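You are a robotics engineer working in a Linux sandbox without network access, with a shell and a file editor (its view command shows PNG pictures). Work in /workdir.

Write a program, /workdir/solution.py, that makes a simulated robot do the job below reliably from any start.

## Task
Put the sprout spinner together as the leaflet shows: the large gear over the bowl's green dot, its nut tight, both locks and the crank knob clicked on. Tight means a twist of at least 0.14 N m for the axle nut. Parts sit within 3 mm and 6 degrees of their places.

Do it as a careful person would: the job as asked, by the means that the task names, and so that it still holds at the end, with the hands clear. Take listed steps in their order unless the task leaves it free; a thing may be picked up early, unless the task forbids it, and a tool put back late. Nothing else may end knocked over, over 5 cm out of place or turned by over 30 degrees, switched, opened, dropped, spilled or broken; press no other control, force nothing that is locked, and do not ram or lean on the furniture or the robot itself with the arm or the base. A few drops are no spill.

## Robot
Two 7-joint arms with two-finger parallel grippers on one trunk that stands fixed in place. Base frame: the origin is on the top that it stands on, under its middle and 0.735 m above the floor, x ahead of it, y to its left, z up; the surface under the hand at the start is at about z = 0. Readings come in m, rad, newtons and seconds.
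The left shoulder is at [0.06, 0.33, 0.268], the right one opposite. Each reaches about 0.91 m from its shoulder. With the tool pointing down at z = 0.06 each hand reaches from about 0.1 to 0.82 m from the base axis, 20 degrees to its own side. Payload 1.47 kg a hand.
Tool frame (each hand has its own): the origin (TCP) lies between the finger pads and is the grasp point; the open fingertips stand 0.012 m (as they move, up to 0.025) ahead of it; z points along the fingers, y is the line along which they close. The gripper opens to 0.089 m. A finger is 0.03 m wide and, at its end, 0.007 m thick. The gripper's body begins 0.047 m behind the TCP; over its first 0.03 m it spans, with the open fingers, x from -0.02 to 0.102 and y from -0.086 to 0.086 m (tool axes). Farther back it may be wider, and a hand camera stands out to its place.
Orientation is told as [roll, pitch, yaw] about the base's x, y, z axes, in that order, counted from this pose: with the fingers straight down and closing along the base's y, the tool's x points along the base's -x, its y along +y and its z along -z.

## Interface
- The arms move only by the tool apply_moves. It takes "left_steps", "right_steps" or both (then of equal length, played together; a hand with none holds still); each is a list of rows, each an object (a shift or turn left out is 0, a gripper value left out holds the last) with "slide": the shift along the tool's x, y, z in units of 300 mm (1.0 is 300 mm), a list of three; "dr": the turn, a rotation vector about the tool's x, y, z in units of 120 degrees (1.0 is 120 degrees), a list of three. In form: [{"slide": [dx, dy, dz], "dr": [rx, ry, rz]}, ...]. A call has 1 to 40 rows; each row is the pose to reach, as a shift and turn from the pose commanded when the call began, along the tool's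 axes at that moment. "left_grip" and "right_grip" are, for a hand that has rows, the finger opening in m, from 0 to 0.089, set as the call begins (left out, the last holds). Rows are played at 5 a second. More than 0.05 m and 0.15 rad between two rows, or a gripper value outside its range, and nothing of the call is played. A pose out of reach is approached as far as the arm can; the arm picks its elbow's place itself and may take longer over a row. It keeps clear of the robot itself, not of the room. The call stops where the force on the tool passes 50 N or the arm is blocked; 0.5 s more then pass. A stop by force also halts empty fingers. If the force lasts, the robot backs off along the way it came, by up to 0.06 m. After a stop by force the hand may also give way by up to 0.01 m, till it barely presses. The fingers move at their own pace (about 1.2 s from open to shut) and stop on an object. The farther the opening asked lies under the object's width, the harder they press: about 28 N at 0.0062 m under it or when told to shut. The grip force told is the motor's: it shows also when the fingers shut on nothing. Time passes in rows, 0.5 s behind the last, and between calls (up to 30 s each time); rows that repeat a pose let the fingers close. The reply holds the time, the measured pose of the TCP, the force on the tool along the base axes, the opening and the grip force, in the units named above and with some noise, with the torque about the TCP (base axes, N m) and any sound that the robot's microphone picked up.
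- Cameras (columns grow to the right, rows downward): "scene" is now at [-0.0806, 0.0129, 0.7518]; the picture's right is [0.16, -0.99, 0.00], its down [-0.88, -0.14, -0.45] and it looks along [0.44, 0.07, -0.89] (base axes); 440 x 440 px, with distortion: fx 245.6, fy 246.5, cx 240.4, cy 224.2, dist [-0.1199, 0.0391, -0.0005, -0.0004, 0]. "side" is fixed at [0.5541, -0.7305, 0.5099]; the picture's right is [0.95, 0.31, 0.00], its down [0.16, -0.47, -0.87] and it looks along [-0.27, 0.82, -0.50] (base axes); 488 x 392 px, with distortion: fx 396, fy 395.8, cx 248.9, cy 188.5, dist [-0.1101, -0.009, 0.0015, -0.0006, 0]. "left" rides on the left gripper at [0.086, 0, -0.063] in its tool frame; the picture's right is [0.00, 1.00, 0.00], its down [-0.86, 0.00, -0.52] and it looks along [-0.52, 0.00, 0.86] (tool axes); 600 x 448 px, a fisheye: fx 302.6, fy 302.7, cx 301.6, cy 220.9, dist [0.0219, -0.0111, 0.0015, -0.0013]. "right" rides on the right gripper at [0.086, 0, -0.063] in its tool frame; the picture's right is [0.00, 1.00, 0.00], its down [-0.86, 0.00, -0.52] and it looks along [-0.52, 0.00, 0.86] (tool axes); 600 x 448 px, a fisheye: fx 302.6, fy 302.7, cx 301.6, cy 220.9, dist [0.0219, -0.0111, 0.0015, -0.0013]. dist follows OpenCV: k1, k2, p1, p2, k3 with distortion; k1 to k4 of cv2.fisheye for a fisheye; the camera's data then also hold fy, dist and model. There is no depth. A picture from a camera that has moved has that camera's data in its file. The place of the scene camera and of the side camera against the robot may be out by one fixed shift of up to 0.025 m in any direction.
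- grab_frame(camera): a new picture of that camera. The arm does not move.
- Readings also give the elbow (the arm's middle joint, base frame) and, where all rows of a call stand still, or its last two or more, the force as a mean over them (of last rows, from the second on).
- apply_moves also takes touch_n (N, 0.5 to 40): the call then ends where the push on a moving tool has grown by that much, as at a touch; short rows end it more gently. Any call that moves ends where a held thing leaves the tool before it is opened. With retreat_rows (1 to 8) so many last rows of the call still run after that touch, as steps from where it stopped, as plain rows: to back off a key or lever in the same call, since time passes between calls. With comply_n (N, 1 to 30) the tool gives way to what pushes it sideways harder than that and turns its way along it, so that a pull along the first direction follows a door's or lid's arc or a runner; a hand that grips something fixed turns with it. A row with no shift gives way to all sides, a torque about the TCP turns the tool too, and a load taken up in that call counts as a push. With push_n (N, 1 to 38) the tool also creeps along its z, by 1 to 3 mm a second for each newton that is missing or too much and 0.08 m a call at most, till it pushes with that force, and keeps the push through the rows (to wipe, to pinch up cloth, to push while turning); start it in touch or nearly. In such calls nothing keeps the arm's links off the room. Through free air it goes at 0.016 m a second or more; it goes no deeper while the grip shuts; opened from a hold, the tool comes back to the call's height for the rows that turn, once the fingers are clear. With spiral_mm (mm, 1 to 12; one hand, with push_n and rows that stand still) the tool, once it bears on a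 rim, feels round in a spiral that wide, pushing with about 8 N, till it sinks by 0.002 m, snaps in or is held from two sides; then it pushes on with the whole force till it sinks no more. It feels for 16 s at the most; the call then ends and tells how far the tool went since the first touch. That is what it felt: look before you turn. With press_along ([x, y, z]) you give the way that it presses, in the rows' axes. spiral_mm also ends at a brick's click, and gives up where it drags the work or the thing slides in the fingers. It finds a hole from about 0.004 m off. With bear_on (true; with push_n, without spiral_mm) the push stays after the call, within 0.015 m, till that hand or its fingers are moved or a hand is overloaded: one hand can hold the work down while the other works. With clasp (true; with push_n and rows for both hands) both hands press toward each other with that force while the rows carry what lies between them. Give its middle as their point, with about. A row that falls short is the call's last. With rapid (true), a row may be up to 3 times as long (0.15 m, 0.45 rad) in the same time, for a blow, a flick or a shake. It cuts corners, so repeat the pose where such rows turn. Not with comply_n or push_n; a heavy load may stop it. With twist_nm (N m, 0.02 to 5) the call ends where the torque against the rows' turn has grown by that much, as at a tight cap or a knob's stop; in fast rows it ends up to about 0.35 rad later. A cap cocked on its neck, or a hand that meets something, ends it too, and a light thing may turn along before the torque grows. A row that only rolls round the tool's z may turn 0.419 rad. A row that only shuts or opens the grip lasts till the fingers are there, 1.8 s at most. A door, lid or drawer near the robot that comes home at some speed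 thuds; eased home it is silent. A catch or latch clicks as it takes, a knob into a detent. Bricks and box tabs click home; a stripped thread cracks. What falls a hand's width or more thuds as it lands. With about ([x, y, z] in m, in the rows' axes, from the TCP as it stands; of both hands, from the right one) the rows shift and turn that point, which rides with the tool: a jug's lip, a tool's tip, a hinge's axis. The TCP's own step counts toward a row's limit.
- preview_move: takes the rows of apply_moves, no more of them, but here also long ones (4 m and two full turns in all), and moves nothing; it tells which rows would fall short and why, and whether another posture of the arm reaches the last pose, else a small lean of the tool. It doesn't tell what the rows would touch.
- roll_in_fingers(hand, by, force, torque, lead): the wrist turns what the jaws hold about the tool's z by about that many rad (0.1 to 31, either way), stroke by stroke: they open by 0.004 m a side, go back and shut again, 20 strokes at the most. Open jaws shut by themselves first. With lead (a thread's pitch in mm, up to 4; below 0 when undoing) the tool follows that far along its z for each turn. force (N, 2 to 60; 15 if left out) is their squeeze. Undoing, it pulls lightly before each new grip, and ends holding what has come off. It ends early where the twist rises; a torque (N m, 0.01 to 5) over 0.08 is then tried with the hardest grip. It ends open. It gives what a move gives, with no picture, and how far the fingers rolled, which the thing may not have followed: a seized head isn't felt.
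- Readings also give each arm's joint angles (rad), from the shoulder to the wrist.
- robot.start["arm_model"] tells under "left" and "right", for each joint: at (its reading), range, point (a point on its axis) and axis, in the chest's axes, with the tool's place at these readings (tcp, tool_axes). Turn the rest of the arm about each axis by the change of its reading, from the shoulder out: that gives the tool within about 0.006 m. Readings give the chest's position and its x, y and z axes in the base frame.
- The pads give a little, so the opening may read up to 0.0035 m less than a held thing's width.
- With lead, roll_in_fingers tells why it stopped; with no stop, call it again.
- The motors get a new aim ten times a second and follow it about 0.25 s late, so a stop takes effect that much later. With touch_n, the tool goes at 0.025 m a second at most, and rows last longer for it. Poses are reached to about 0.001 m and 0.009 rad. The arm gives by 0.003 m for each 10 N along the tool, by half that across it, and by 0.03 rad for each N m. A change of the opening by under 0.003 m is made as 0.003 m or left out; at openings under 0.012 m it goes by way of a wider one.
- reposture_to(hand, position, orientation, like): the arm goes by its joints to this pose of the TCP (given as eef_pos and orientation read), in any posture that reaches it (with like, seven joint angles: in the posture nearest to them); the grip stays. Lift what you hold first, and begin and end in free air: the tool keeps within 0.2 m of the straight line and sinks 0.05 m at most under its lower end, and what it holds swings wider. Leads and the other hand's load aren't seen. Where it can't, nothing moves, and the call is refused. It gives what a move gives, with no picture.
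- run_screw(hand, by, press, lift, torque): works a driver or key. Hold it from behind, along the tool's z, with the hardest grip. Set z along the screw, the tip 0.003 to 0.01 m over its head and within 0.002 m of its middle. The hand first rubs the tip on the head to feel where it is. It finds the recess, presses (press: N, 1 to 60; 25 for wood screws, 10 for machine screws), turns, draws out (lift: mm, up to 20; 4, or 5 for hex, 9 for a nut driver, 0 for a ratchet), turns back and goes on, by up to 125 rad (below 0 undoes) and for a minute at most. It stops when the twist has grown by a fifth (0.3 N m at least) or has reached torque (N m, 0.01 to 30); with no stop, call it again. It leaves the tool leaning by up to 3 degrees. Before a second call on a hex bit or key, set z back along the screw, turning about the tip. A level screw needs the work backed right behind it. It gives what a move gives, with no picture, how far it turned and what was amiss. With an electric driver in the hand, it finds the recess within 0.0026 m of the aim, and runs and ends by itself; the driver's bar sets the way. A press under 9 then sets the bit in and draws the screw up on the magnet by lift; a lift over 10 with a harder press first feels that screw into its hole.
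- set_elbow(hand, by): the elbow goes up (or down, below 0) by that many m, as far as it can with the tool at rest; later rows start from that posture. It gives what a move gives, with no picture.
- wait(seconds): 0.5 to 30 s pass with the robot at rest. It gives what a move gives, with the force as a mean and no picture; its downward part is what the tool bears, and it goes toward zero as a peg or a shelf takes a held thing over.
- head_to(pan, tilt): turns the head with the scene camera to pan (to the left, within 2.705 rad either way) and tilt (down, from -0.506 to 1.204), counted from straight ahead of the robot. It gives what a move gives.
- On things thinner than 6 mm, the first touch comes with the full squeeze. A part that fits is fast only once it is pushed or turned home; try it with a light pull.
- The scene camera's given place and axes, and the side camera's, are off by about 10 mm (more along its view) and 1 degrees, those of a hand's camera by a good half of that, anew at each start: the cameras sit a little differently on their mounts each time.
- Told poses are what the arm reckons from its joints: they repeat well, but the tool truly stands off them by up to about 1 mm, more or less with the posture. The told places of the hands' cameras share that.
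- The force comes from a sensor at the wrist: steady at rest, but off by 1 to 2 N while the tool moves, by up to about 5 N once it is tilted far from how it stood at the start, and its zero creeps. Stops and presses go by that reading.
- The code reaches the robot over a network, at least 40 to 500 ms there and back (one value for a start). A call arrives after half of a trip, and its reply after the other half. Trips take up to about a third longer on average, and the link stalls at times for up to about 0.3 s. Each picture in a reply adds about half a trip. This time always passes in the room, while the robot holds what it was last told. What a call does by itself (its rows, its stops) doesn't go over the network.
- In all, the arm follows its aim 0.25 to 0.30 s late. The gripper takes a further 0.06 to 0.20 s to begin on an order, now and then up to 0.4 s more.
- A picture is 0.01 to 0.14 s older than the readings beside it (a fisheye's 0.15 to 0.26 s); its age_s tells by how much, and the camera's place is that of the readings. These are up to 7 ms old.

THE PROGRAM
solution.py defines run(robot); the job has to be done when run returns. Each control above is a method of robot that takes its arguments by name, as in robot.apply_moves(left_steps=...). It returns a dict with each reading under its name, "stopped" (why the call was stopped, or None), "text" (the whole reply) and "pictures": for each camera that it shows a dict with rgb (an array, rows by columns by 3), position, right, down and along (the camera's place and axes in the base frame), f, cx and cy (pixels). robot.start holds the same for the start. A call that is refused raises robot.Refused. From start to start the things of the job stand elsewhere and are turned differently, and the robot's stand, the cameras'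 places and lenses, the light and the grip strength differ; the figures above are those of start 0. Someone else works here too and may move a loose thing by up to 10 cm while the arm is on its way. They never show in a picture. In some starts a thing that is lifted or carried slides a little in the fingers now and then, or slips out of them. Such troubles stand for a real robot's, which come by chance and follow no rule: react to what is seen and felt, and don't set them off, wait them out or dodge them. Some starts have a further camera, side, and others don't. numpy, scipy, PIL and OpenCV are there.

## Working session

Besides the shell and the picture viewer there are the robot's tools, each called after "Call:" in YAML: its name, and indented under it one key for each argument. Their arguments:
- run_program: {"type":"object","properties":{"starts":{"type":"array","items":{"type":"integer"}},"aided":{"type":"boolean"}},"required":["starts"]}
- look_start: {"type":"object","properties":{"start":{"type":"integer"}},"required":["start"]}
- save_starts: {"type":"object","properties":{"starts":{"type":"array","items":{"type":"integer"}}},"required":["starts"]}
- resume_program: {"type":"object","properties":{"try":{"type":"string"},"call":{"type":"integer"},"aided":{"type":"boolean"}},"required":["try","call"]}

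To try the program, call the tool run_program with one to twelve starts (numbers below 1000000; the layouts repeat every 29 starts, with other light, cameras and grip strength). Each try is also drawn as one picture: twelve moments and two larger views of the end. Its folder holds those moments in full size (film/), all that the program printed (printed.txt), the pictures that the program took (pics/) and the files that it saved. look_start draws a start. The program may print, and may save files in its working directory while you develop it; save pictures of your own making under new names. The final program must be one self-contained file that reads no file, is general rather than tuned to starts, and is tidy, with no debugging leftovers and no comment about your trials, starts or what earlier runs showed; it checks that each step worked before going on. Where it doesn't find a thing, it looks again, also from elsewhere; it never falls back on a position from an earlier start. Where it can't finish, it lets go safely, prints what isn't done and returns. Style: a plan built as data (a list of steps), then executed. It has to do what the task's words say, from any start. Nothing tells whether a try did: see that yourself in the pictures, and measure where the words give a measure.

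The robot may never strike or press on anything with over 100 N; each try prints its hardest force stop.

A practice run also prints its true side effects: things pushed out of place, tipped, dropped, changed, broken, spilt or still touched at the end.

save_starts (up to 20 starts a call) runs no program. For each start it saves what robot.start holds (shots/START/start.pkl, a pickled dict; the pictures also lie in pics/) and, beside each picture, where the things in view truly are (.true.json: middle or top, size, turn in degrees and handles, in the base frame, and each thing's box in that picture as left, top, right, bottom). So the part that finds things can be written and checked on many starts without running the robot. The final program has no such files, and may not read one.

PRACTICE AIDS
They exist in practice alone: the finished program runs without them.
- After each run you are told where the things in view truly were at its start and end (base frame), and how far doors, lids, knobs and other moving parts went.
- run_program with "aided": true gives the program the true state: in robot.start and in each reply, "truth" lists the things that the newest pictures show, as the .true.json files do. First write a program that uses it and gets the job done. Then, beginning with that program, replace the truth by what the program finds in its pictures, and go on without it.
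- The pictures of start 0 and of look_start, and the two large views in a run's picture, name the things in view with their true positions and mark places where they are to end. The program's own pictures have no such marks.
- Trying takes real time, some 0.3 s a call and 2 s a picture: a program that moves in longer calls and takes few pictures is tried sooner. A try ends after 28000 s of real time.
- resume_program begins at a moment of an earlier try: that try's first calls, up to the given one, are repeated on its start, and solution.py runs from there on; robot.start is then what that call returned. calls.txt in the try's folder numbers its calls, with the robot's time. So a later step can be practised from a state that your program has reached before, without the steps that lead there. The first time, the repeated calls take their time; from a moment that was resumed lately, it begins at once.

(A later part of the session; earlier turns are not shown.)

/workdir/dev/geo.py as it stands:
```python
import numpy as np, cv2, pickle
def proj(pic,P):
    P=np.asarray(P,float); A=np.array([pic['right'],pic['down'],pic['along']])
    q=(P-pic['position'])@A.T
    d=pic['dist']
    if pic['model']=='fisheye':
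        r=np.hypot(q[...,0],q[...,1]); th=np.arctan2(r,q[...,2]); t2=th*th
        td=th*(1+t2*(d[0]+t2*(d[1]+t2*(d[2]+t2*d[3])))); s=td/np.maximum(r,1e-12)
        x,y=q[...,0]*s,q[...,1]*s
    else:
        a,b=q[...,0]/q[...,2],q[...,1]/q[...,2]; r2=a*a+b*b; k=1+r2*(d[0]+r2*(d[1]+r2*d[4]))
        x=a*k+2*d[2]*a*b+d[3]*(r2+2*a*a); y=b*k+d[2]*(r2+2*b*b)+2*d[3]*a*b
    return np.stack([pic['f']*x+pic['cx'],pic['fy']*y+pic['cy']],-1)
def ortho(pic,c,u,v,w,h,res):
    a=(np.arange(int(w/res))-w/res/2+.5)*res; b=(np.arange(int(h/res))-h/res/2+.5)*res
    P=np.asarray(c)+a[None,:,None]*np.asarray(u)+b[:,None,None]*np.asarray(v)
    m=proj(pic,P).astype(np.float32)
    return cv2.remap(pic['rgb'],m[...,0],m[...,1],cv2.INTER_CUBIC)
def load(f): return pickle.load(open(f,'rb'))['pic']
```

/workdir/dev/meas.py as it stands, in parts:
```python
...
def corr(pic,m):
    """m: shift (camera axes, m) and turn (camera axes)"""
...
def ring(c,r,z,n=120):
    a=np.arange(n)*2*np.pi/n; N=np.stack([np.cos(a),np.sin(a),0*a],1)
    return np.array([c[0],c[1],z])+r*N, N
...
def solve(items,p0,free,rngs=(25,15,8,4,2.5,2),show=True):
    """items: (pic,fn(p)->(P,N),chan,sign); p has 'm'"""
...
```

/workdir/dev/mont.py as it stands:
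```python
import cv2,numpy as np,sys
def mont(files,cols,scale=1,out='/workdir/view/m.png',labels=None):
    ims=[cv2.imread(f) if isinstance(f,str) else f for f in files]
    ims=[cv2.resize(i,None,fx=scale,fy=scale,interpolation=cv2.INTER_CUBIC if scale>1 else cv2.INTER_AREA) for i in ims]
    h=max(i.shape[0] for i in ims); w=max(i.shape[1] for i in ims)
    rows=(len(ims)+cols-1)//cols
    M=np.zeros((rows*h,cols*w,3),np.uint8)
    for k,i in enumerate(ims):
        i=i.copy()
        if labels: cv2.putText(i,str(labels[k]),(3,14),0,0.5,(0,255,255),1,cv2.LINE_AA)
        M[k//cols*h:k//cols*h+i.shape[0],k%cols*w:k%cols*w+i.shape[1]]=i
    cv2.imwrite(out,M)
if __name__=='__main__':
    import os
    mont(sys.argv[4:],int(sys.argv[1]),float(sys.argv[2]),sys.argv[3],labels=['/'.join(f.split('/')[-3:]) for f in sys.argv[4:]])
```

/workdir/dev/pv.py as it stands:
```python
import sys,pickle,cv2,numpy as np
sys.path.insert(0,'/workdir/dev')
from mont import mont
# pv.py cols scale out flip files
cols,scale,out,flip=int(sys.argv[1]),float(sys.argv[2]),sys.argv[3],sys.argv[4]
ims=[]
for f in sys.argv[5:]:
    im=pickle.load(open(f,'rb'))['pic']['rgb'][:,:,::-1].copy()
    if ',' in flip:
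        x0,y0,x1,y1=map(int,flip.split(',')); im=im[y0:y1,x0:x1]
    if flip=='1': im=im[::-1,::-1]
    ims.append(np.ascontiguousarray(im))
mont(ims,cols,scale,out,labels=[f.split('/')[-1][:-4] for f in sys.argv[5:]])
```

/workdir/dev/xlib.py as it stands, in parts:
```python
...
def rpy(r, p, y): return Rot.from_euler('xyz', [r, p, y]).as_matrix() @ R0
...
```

```bash
cd /workdir; grep -a -E "stop=[^N]|reach|gf [12][0-9]\.|sound|heard" runs/006_start0/printed.txt | sed -e 's/ q \[[^]]*\]//' -e 's/"[a-z]* joints allow.*//' | cut -c1-230 | head -70; cd runs/006_start0; python3 ../../dev/pv.py 4 0.75 /workdir/view/m.png 0 {basket,disc,sgear,lid}_{held,b,c,e}.pkl {nut,lgear}_{held,b}.pkl
```

```text
    TEXT ["left hand out of reach, approached as far as the arm can: row 4 (row 4: the arm would meet the robot's body; short by 0.012 m and 0.105 rad)", 
    TEXT ["left hand out of reach, approached as far as the arm can: row 7 (row 7: the arm would meet the robot's body; short by 0.002 m and 0.157 rad)", 
    TEXT ["left hand out of reach, approached as far as the arm can: row 1 (row 1: the arm would meet the robot's body; short by 0.001 m and 0.14 rad)", 
t=26.1 left pos [0.2905, 0.3549, 0.0508] ori [0.002, -0.002, 0.0] F [0.0, 0.1, 0.3] M [-0.01, -0.01, 0.0] gap 0.0176 gf 27.5 stop=None 
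t=28.2 left pos [0.2903, 0.3553, 0.2493] ori [0.002, 0.0, 0.0] F [-0.2, 0.1, -0.4] M [-0.02, -0.04, -0.01] gap 0.0176 gf 27.6 stop=None err [ 0.3  0.3 -0.7]
t=34.5 left pos [0.3606, 0.0203, 0.2004] ori [-2.369, -1.566, 0.798] F [0.9, 3.5, 1.3] M [0.29, 0.04, -0.14] gap 0.0176 gf 28.2 stop=None err [0.6 0.3 0.4]
    TEXT ['right hand out of reach, approached as far as the arm can: row 10 (row 10: joint 1, 7 at its end (1 is at the shoulder); short by 0.01 m and 0.035 rad)', 
    TEXT ['right hand out of reach, approached as far as the arm can: row 1 (row 1: joint 1, 7 at its end (1 is at the shoulder); short by 0.029 m and 0.105 rad)', 
    TEXT ['right hand out of reach, approached as far as the arm can: row 5 (row 5: joint 1, 7 at its end (1 is at the shoulder); short by 0.011 m and 0.07 rad)', 
t=46.4 left pos [0.3603, 0.0202, 0.2002] ori [1.569, 0.0, 3.14] F [0.7, 3.5, 1.3] M [0.28, 0.03, -0.11] gap 0.0176 gf 27.7 stop=None err [0.3 0.2 0.2]
t=61.2 left pos [0.2904, 0.3554, 0.0602] ori [0.002, 0.0, -0.004] F [-0.2, 0.1, -0.3] M [-0.03, -0.04, 0.0] gap 0.0176 gf 27.8 stop=None err [0.4 0.4 0.2]
t=62.7 left pos [0.2903, 0.3555, 0.0506] ori [0.004, -0.007, 0.005] F [0.4, -0.2, 0.5] M [0.0, -0.01, 0.0] gap 0.0176 gf 28.7 stop=stopped in row 3 (left hand): the force on the tool changed by as much as was asked; the commanded 
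t=74.7 left pos [0.4381, 0.525, 0.0665] ori [0.001, -0.002, -0.004] F [-0.1, 0.2, 0.1] M [-0.03, -0.03, 0.02] gap 0.0096 gf 27.7 stop=None 
t=76.8 left pos [0.4388, 0.5248, 0.2657] ori [0.004, 0.004, 0.005] F [-0.3, 0.1, -0.7] M [-0.01, -0.05, -0.01] gap 0.0092 gf 28.5 stop=None err [ 0.8 -0.2 -0.3]
t=82.8 left pos [0.3603, 0.0202, 0.2] ori [-0.201, -1.567, -1.372] F [0.8, 3.7, 1.9] M [0.27, 0.02, -0.11] gap 0.0 gf 23.0 stop=None err [0.3 0.2 0. ]
    TEXT ['right hand out of reach, approached as far as the arm can: row 11 (row 11: joint 1, 7 at its end (1 is at the shoulder); short by 0.021 m and 0.087 rad)', 
    TEXT ['right hand out of reach, approached as far as the arm can: row 1 (row 1: joint 1, 7 at its end (1 is at the shoulder); short by 0.035 m and 0.105 rad)', 
    TEXT ['right hand out of reach, approached as far as the arm can: row 5 (row 5: joint 1, 7 at its end (1 is at the shoulder); short by 0.015 m and 0.105 rad)', 
t=95.1 left pos [0.3603, 0.02, 0.1997] ori [1.572, -0.004, -3.14] F [0.9, 3.6, 2.0] M [0.29, 0.03, -0.14] gap 0.0 gf 22.7 stop=None err [ 0.3  0.  -0.3]
t=110.0 left pos [0.4378, 0.5234, 0.0762] ori [0.002, 0.005, 0.0] F [-0.1, 0.1, 0.3] M [-0.03, -0.02, 0.01] gap 0.0 gf 22.6 stop=None err [-0.2 -1.6  0.2]
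t=111.3 left pos [0.4383, 0.5258, 0.0662] ori [-0.007, -0.005, 0.002] F [-0.1, 0.1, 0.2] M [-0.02, -0.02, -0.01] gap 0.0 gf 22.0 stop=None err [0.3 0.8 0.2]
t=124.9 left pos [0.3054, 0.2292, 0.0384] ori [0.003, 0.0, -1.576] F [-2.1, -0.8, 9.0] M [0.02, -0.04, -0.01] gap 0.0188 gf 27.4 stop=None 
t=127.1 left pos [0.3032, 0.2312, 0.2327] ori [0.0, -0.002, -1.567] F [0.0, 0.3, 0.0] M [-0.06, -0.01, 0.0] gap 0.0188 gf 27.7 stop=None err [-0.8  1.2 -2.8]
t=132.1 left pos [0.3609, 0.0214, 0.1999] ori [0.291, -1.566, -1.859] F [0.8, 3.6, 1.9] M [0.28, 0.04, -0.14] gap 0.0188 gf 27.8 stop=None err [ 0.9  1.4 -0.1]
    TEXT ['right hand out of reach, approached as far as the arm can: row 11 (row 11: joint 1, 7 at its end (1 is at the shoulder); short by 0.021 m and 0.087 rad)', 
    TEXT ['right hand out of reach, approached as far as the arm can: row 1 (row 1: joint 1, 7 at its end (1 is at the shoulder); short by 0.037 m and 0.105 rad)', 
    TEXT ['right hand out of reach, approached as far as the arm can: row 6 (row 6: joint 1, 7 at its end (1 is at the shoulder); short by 0.015 m and 0.122 rad)', 
t=144.5 left pos [0.3597, 0.0195, 0.1993] ori [1.572, -0.004, 3.141] F [0.9, 3.5, 1.8] M [0.27, 0.03, -0.12] gap 0.0188 gf 28.0 stop=None err [-0.3 -0.5 -0.7]
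t=159.0 left pos [0.3035, 0.2306, 0.0462] ori [-0.005, 0.0, -1.569] F [-0.3, 0.1, 0.1] M [-0.02, -0.04, -0.01] gap 0.0188 gf 27.8 stop=None err [-0.5  0.6  0.7]
t=160.4 left pos [0.3048, 0.2297, 0.0385] ori [0.003, 0.002, -1.578] F [-0.5, -0.1, 0.8] M [-0.02, -0.03, 0.0] gap 0.0188 gf 28.1 stop=stopped in row 3 (left hand): the force on the tool changed by as much as was asked; the comman
t=177.8 right pos [0.4192, -0.1936, 0.046] ori [0.006, 0.002, -1.604] F [-1.4, -1.1, 1.3] M [0.2, 0.0, 0.07] gap 0.012 gf 27.5 stop=None 
t=180.0 right pos [0.4196, -0.1928, 0.2459] ori [-0.004, -0.002, -1.606] F [-0.4, -0.3, -1.2] M [0.06, -0.09, -0.02] gap 0.012 gf 27.7 stop=None err [ 0.6  0.7 -0.1]
t=187.5 right pos [0.3588, -0.0691, 0.2263] ori [0.112, -0.764, 1.291] F [-0.3, -0.3, -1.5] M [0.08, -0.01, -0.04] gap 0.012 gf 28.2 stop=None err [ -1.2 -49.1  26.3]
    TEXT ['right hand out of reach, approached as far as the arm can: row 7 (row 7: joint 2, 7 at its end (1 is at the shoulder); short by 0.009 m and 0.157 rad)', 
t=198.7 right pos [0.3586, -0.068, 0.227] ori [0.103, -0.768, 1.298] F [-0.2, -0.1, -1.6] M [0.06, 0.01, -0.02] gap 0.012 gf 28.0 stop=None err [ -1.4 -48.   27. ]
    TEXT ['right hand out of reach, approached as far as the arm can: row 1 (row 1: joint 2, 7 at its end (1 is at the shoulder); short by 0.003 m and 0.122 rad)', 
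t=212.4 right pos [0.4187, -0.1926, 0.0558] ori [-0.002, 0.0, -1.604] F [0.2, -0.1, -0.8] M [0.03, 0.0, -0.01] gap 0.012 gf 28.1 stop=None err [-0.3  0.9 -0.2]
t=213.7 right pos [0.419, -0.1941, 0.0462] ori [-0.002, 0.001, -1.604] F [0.1, -0.2, -0.4] M [0.04, -0.06, -0.02] gap 0.012 gf 28.0 stop=None err [-0.  -0.6  0.2]
t=227.1 right pos [0.327, -0.3769, 0.0389] ori [0.002, -0.002, 0.005] F [-0.3, -0.1, 0.4] M [0.04, -0.04, -0.01] gap 0.0248 gf 28.5 stop=None 
t=229.3 right pos [0.3281, -0.3764, 0.2386] ori [0.0, 0.003, 0.005] F [-0.2, -0.2, -0.5] M [0.03, -0.02, -0.01] gap 0.0248 gf 28.2 stop=None err [ 1.1  0.1 -0.4]
t=234.3 right pos [0.3592, -0.0694, 0.2262] ori [0.107, -0.765, 1.298] F [-0.2, -0.2, -0.1] M [0.04, -0.02, -0.02] gap 0.0248 gf 28.3 stop=None err [ -0.8 -49.4  26.2]
    TEXT ['right hand out of reach, approached as far as the arm can: row 7 (row 7: joint 2, 7 at its end (1 is at the shoulder); short by 0.009 m and 0.157 rad)', 
t=245.5 right pos [0.3592, -0.0687, 0.2265] ori [0.105, -0.766, 1.297] F [-0.1, 0.1, -0.4] M [0.04, -0.01, -0.02] gap 0.0248 gf 28.1 stop=None err [ -0.8 -48.7  26.5]
    TEXT ['right hand out of reach, approached as far as the arm can: row 1 (row 1: joint 2, 7 at its end (1 is at the shoulder); short by 0.003 m and 0.122 rad)', 
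t=257.8 right pos [0.3266, -0.3763, 0.0488] ori [-0.001, 0.002, 0.002] F [-0.1, -0.4, -0.2] M [0.06, -0.01, -0.01] gap 0.0248 gf 27.9 stop=None err [-0.4  0.2 -0.2]
t=259.1 right pos [0.3269, -0.3764, 0.039] ori [-0.002, 0.004, -0.007] F [-0.1, -0.1, 0.0] M [0.02, -0.01, -0.01] gap 0.0248 gf 27.6 stop=None err [-0.1  0.1  0. ]
t=272.1 right pos [0.1988, -0.1429, 0.0308] ori [-0.002, 0.005, 0.0] F [-0.2, 0.3, -0.2] M [-0.01, -0.03, 0.0] gap 0.0744 gf 27.6 stop=None 
t=274.2 right pos [0.1987, -0.1438, 0.2294] ori [0.0, 0.0, 0.0] F [0.2, -0.1, -0.4] M [0.01, 0.04, -0.01] gap 0.0744 gf 27.2 stop=None err [-0.3 -0.3 -0.6]
t=279.3 right pos [0.3591, -0.0691, 0.2267] ori [0.11, -0.764, 1.293] F [0.2, -0.3, -0.4] M [0.04, 0.02, 0.02] gap 0.0744 gf 27.9 stop=None err [ -0.9 -49.1  26.7]
    TEXT ['right hand out of reach, approached as far as the arm can: row 7 (row 7: joint 2, 7 at its end (1 is at the shoulder); short by 0.009 m and 0.157 rad)', 
t=290.3 right pos [0.3584, -0.0678, 0.2263] ori [0.1, -0.766, 1.302] F [-0.1, 0.1, 0.3] M [-0.06, 0.0, -0.01] gap 0.0744 gf 27.6 stop=None err [ -1.6 -47.8  26.3]
    TEXT ['right hand out of reach, approached as far as the arm can: row 1 (row 1: joint 2, 7 at its end (1 is at the shoulder); short by 0.003 m and 0.122 rad)', 
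t=302.8 right pos [0.1992, -0.144, 0.0401] ori [-0.002, 0.005, 0.001] F [0.0, 0.0, -0.1] M [0.01, 0.01, 0.0] gap 0.0 gf 23.1 stop=None err [ 0.2 -0.5  0.1]
t=304.1 right pos [0.1983, -0.1426, 0.0345] ori [0.002, -0.003, 0.002] F [-0.3, 0.0, 0.8] M [0.01, 0.0, -0.01] gap 0.0 gf 22.9 stop=stopped in row 3 (right hand): the force on the tool changed by as much as was asked; the commande
    TEXT ['right hand out of reach, approached as far as the arm can: row 2 (row 2: joint 2, 7 at its end (1 is at the shoulder); short by 0.034 m and 0.0 rad)', 
    TEXT ['right hand out of reach, approached as far as the arm can: row 1 (row 1: joint 2, 7 at its end (1 is at the shoulder); short by 0.011 m and 0.0 rad)', 
t=316.3 right pos [0.2128, -0.2812, 0.1941] ori [0.0, 0.007, 1.573] F [-0.7, 0.2, 0.0] M [-0.04, -0.09, 0.01] gap 0.0 gf 21.1 stop=None 
t=317.8 right pos [0.2129, -0.2835, 0.2444] ori [0.002, 0.0, 1.564] F [-0.4, 0.0, -0.5] M [0.0, -0.05, -0.01] gap 0.0 gf 21.4 stop=None err [-0.1  0.  -0.6]
t=322.1 right pos [0.3585, -0.0687, 0.2269] ori [0.11, -0.768, 1.298] F [0.1, 0.2, -0.3] M [0.02, 0.01, 0.01] gap 0.0 gf 20.7 stop=None err [ -1.5 -48.7  26.9]
    TEXT ['right hand out of reach, approached as far as the arm can: row 7 (row 7: joint 2, 7 at its end (1 is at the shoulder); short by 0.009 m and 0.157 rad)', 
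t=333.2 right pos [0.3584, -0.0678, 0.2268] ori [0.1, -0.771, 1.305] F [0.0, -0.2, -0.4] M [0.07, 0.0, 0.01] gap 0.0 gf 21.0 stop=None err [ -1.6 -47.8  26.8]
    TEXT ['right hand out of reach, approached as far as the arm can: row 1 (row 1: joint 2, 7 at its end (1 is at the shoulder); short by 0.003 m and 0.122 rad)', 
t=343.9 right pos [0.2122, -0.2834, 0.1965] ori [0.002, 0.002, 1.571] F [-0.1, -0.3, 0.1] M [0.04, 0.0, 0.0] gap 0.0 gf 20.6 stop=None err [-8.000e-01  1.000e-01  1.415e+02]
    TEXT ['right hand out of reach, approached as far as the arm can: row 2 (row 2: joint 2, 7 at its end (1 is at the shoulder); short by 0.024 m and 0.0 rad)', 
t=344.9 right pos [0.2122, -0.282, 0.1933] ori [0.002, 0.003, 1.571] F [-0.2, -0.3, 0.2] M [0.04, -0.02, 0.0] gap 0.0 gf 20.9 stop=None err [ -0.8   1.5 148.3]
    TEXT ['right hand out of reach, approached as far as the arm can: row 1 (row 1: joint 2, 7 at its end (1 is at the shoulder); short by 0.007 m and 0.0 rad)', 
```

View /workdir/view/m.png

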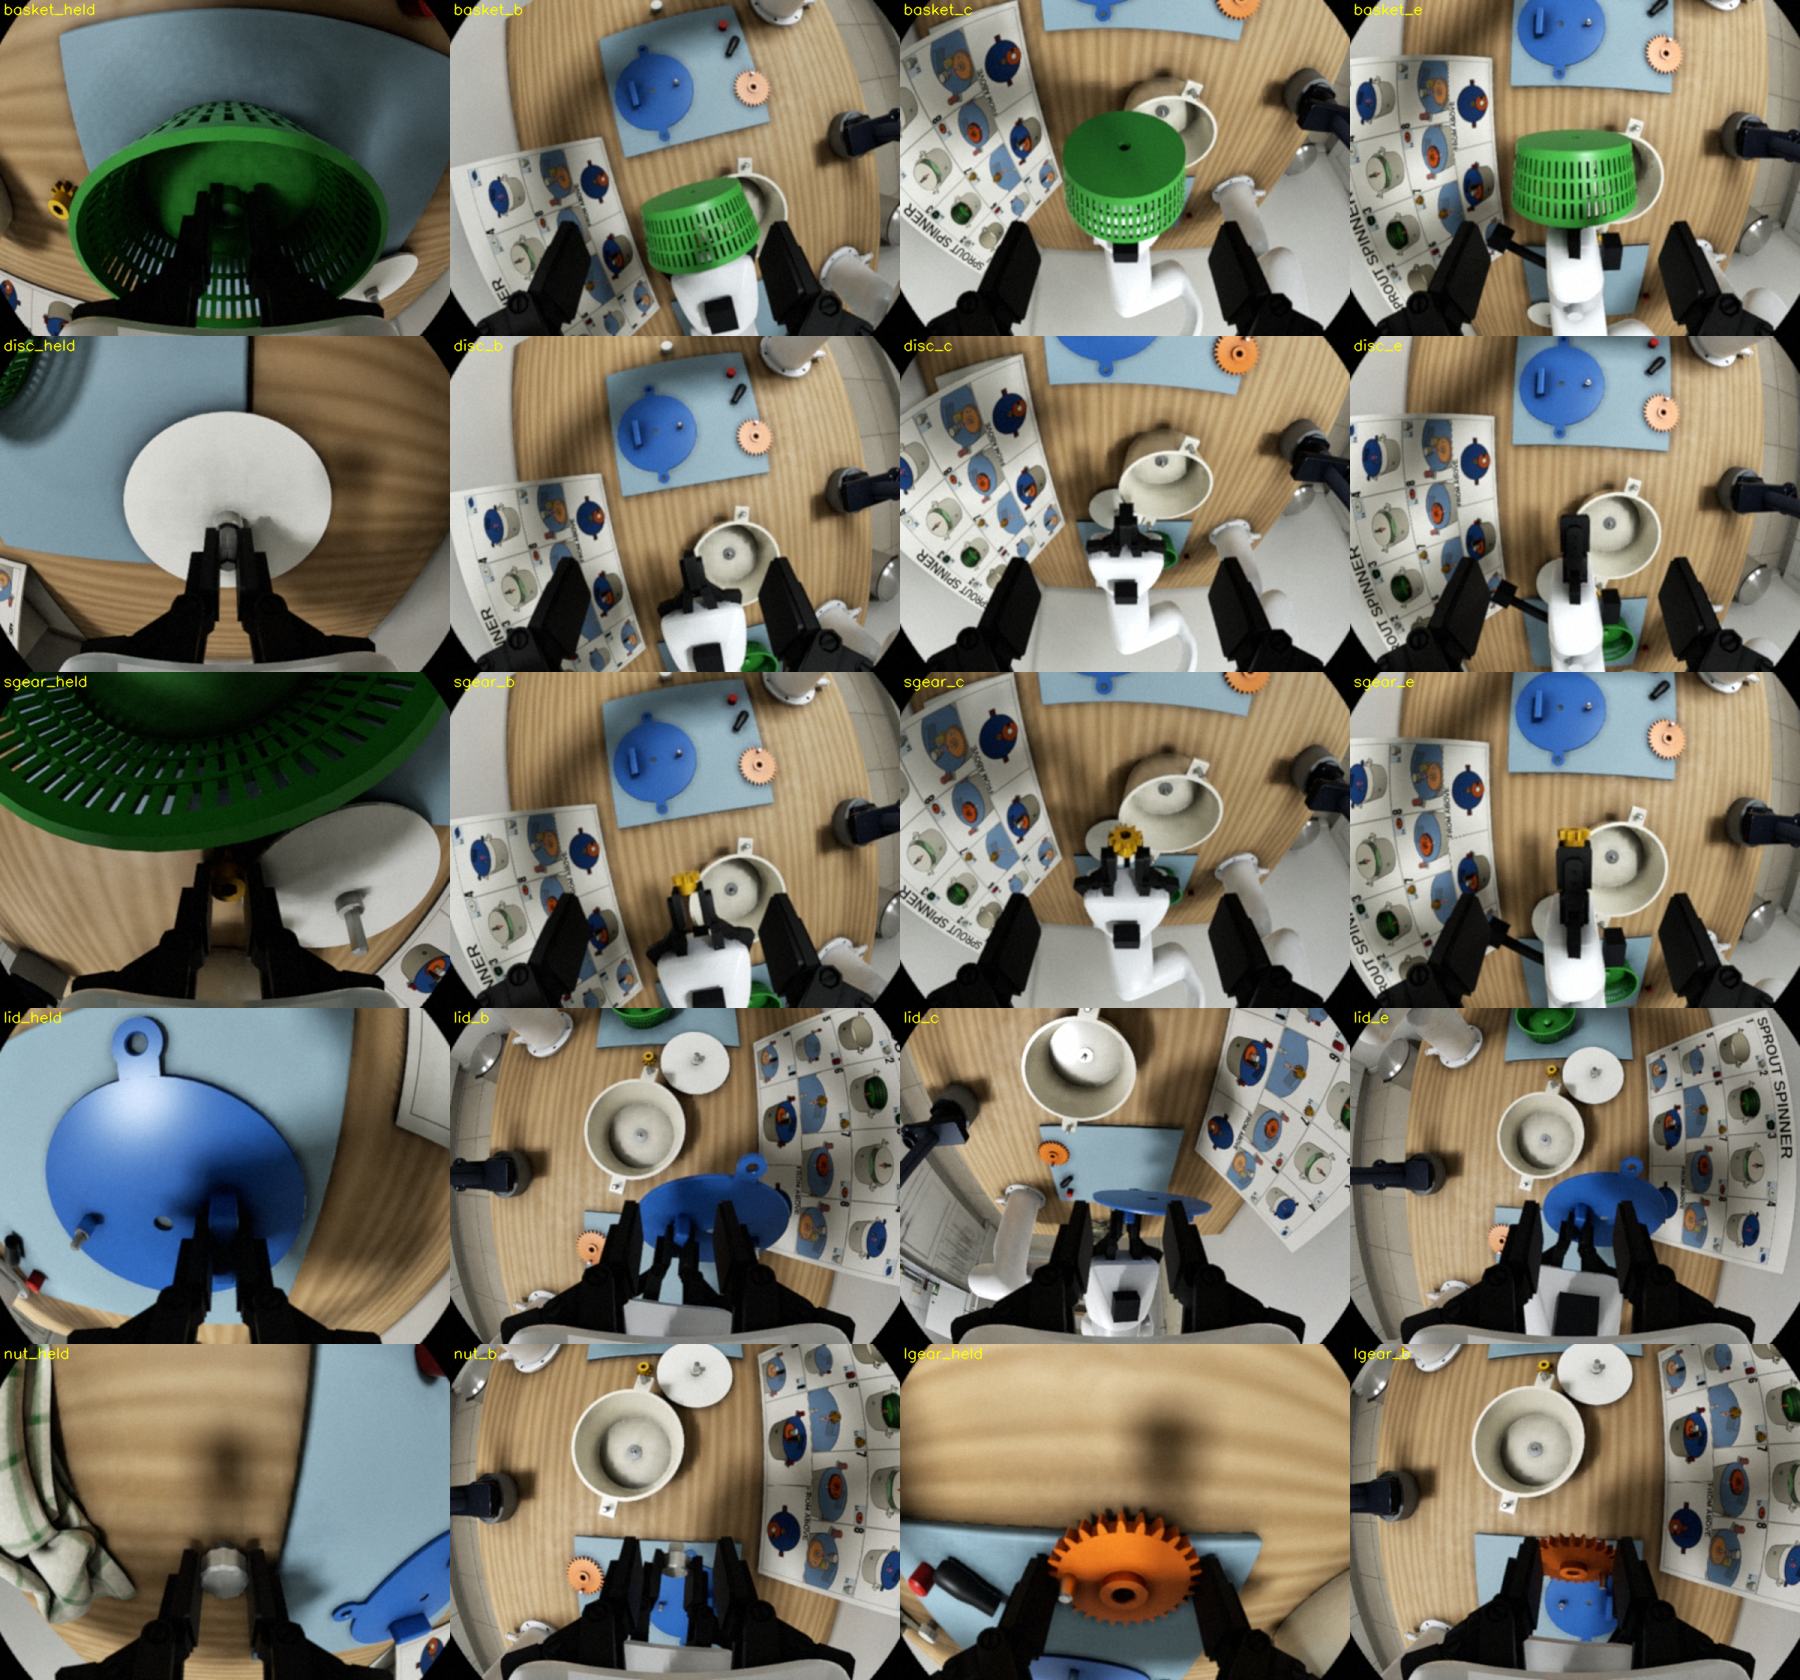

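```bash
cd /workdir; cat > dev/m3.py <<'E'
from meas import *
import os
p=pickle.load(open('/workdir/dev/cal0.pkl','rb'))
d='/workdir/runs/006_start0/'
if not os.path.exists('/workdir/dev/cal0l.pkl'):
    B=[load(d+f'lbowl_{i}.pkl') for i in range(5)]
    items=[(b,lambda p:ring(p['bc'],.079,.0854),(0,0,1),-1) for b in B]
    pl=solve(items,dict(m=np.zeros(6),bc=[.293,.073]),['m','bc']); print(pl); pickle.dump(pl,open('/workdir/dev/cal0l.pkl','wb'))
pl=pickle.load(open('/workdir/dev/cal0l.pkl','rb'))
def toolview(f,h,u,v,c,w,m,px=580,grid=0.005,gam=0.55,off=(0,0,0)):
    D=pickle.load(open(f,'rb')); rd=D['read']; pic=corr(D['pic'],m)
    P=np.array(rd[h+'_eef_pos'])+off; R=rpy(*rd[h+'_orientation'])
    print(f[-14:],'camera in tool',R.T@(pic['position']-P))
    res=w/px; im=ortho(pic,P+R@np.array(c),R@np.array(u,float),R@np.array(v,float),w,w,res).astype(np.float32)
    im=np.ascontiguousarray((255*np.clip(im/np.percentile(im,99.5),0,1)**gam).astype(np.uint8)[:,:,::-1])
    H,W=im.shape[:2]
    for i in range(-30,31):
        for j in range(-30,31):
            x,y=int(W/2+i*grid/res),int(H/2+j*grid/res)
            if 0<=x<W and 0<=y<H: cv2.circle(im,(x,y),3 if i==0 and j==0 else 1,(255,0,255),-1)
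    return im
if __name__=='__main__':
    mr,ml=p['m'],pl['m']; X_,Y_,Z_=(1,0,0),(0,1,0),(0,0,1)
    mont([toolview(d+'sgear_e.pkl','left',X_,Z_,(0,0,.025),.06,mr),toolview(d+'sgear_e.pkl','left',X_,Z_,(0,0,-.06),.24,mr,grid=.01),toolview(d+'sgear_b.pkl','left',Y_,Z_,(0,0,.025),.06,mr),
      toolview(d+'sgear_b.pkl','left',Y_,Z_,(0,0,-.02),.2,mr,grid=.01),toolview(d+'basket_e.pkl','left',X_,Z_,(0,0,.02),.16,mr,grid=.01),toolview(d+'basket_c.pkl','left',X_,Y_,(0,0,.0405),.14,mr,grid=.01),
      toolview(d+'sgear_c.pkl','left',X_,Y_,(0,0,.038),.04,mr),toolview(d+'nut_c.pkl','right',Y_,Z_,(0,0,.025),.06,ml),toolview(d+'lid_c.pkl','right',Y_,Z_,(0,0,.025),.2,ml,grid=.01)],3)
E
cd dev; python3 m3.py
```

```text
25 0.394 593
15 0.353 595
8 0.29 584
4 0.215 561
2.5 0.192 559
2 0.182 550
{'m': array([-0.004,  0.001,  0.   , -0.012,  0.015, -0.021]), 'bc': array([0.293, 0.073]), 'per': [np.float64(1.090662042674559), np.float64(0.22321424763342576), np.float64(0.10672088788787176), np.float64(0.18905085689253334), np.float64(0.11441579909455864)]}
t0/sgear_e.pkl camera in tool [-0.003  0.202  0.08 ]
t0/sgear_e.pkl camera in tool [-0.003  0.202  0.08 ]
t0/sgear_b.pkl camera in tool [-0.221 -0.015  0.086]
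t0/sgear_b.pkl camera in tool [-0.221 -0.015  0.086]
0/basket_e.pkl camera in tool [-0.003  0.22   0.081]
0/basket_c.pkl camera in tool [-0.148 -0.003  0.179]
t0/sgear_c.pkl camera in tool [-0.129 -0.003  0.177]
art0/nut_c.pkl camera in tool [-0.235  0.058  0.081]
art0/lid_c.pkl camera in tool [-0.281  0.066  0.081]
```

View /workdir/view/m.png

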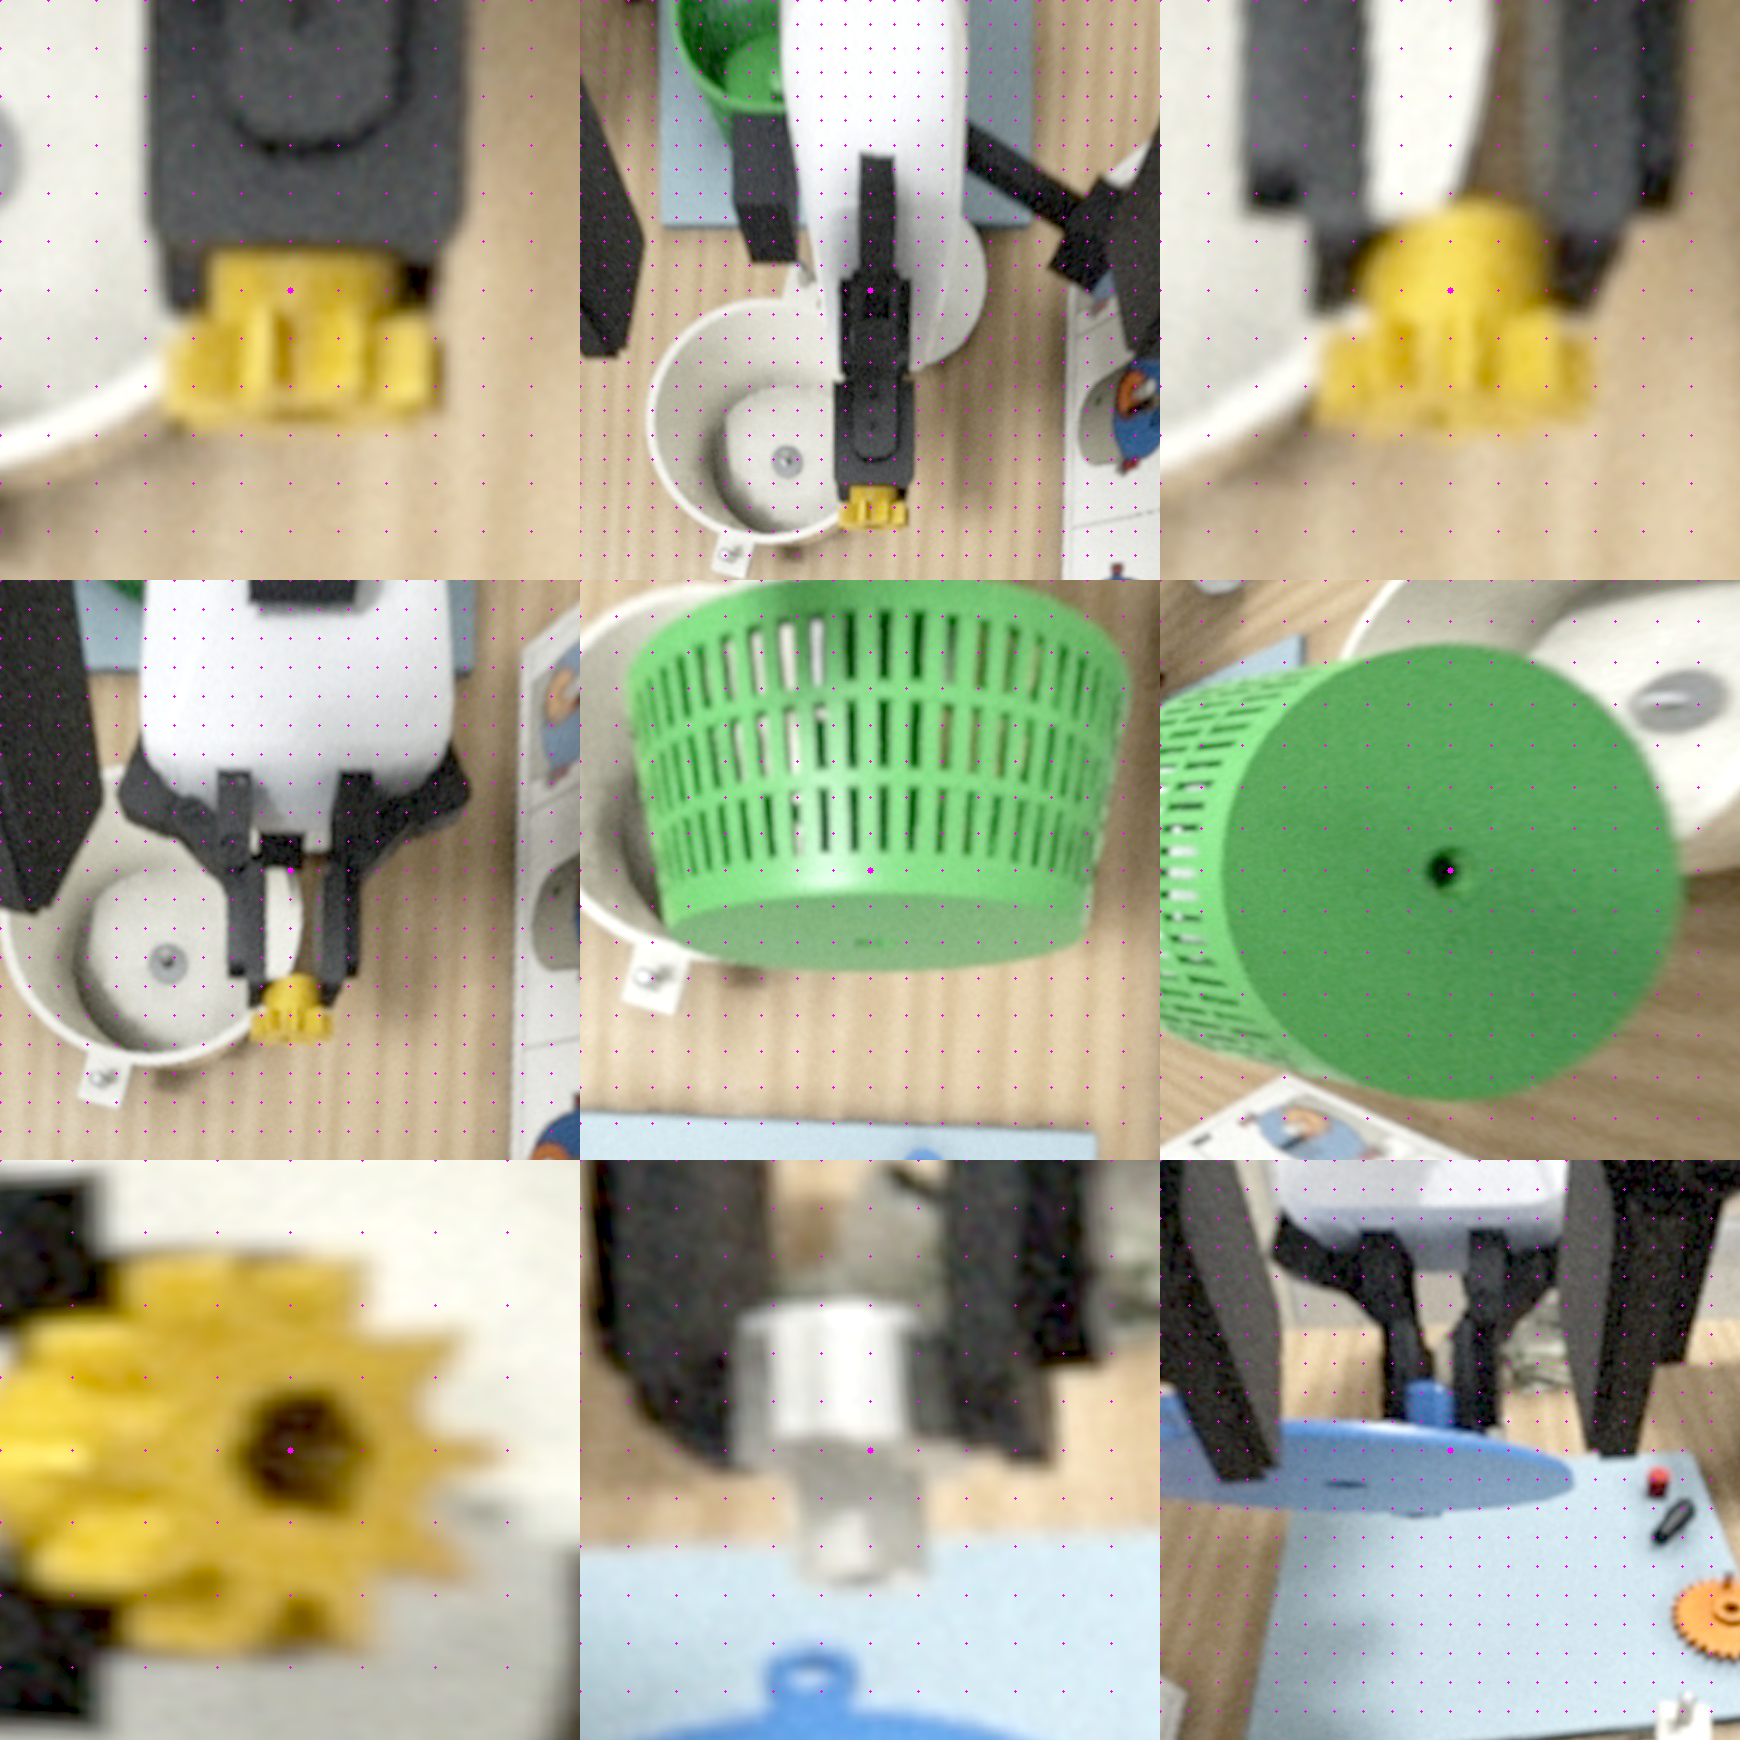

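```bash
cd /workdir; cat > dev/m4.py <<'E'
from meas import *
ims=[]
for s in (0,4,12,9):
    st=pickle.load(open(f'/workdir/shots/{s}/start.pkl','rb')); pic=st['pictures']['scene']
    res=0.0025; im=np.ascontiguousarray(ortho(pic,[0.3,0,0],(0,-1,0),(-1,0,0),2.2,1.1,res)[:,:,::-1]); H,W=im.shape[:2]
    for y in np.arange(-1,1.01,.1):
        for x in np.arange(-.2,.81,.1):
            cv2.circle(im,(int(W/2-y/res),int(H/2-(x-.3)/res)),4 if abs(y)<.01 or abs(x)<.01 else 2,(255,0,255),-1)
    ims.append(im)
mont(ims,2)
E
cd dev; python3 m4.py
```

```text
(no output)
```

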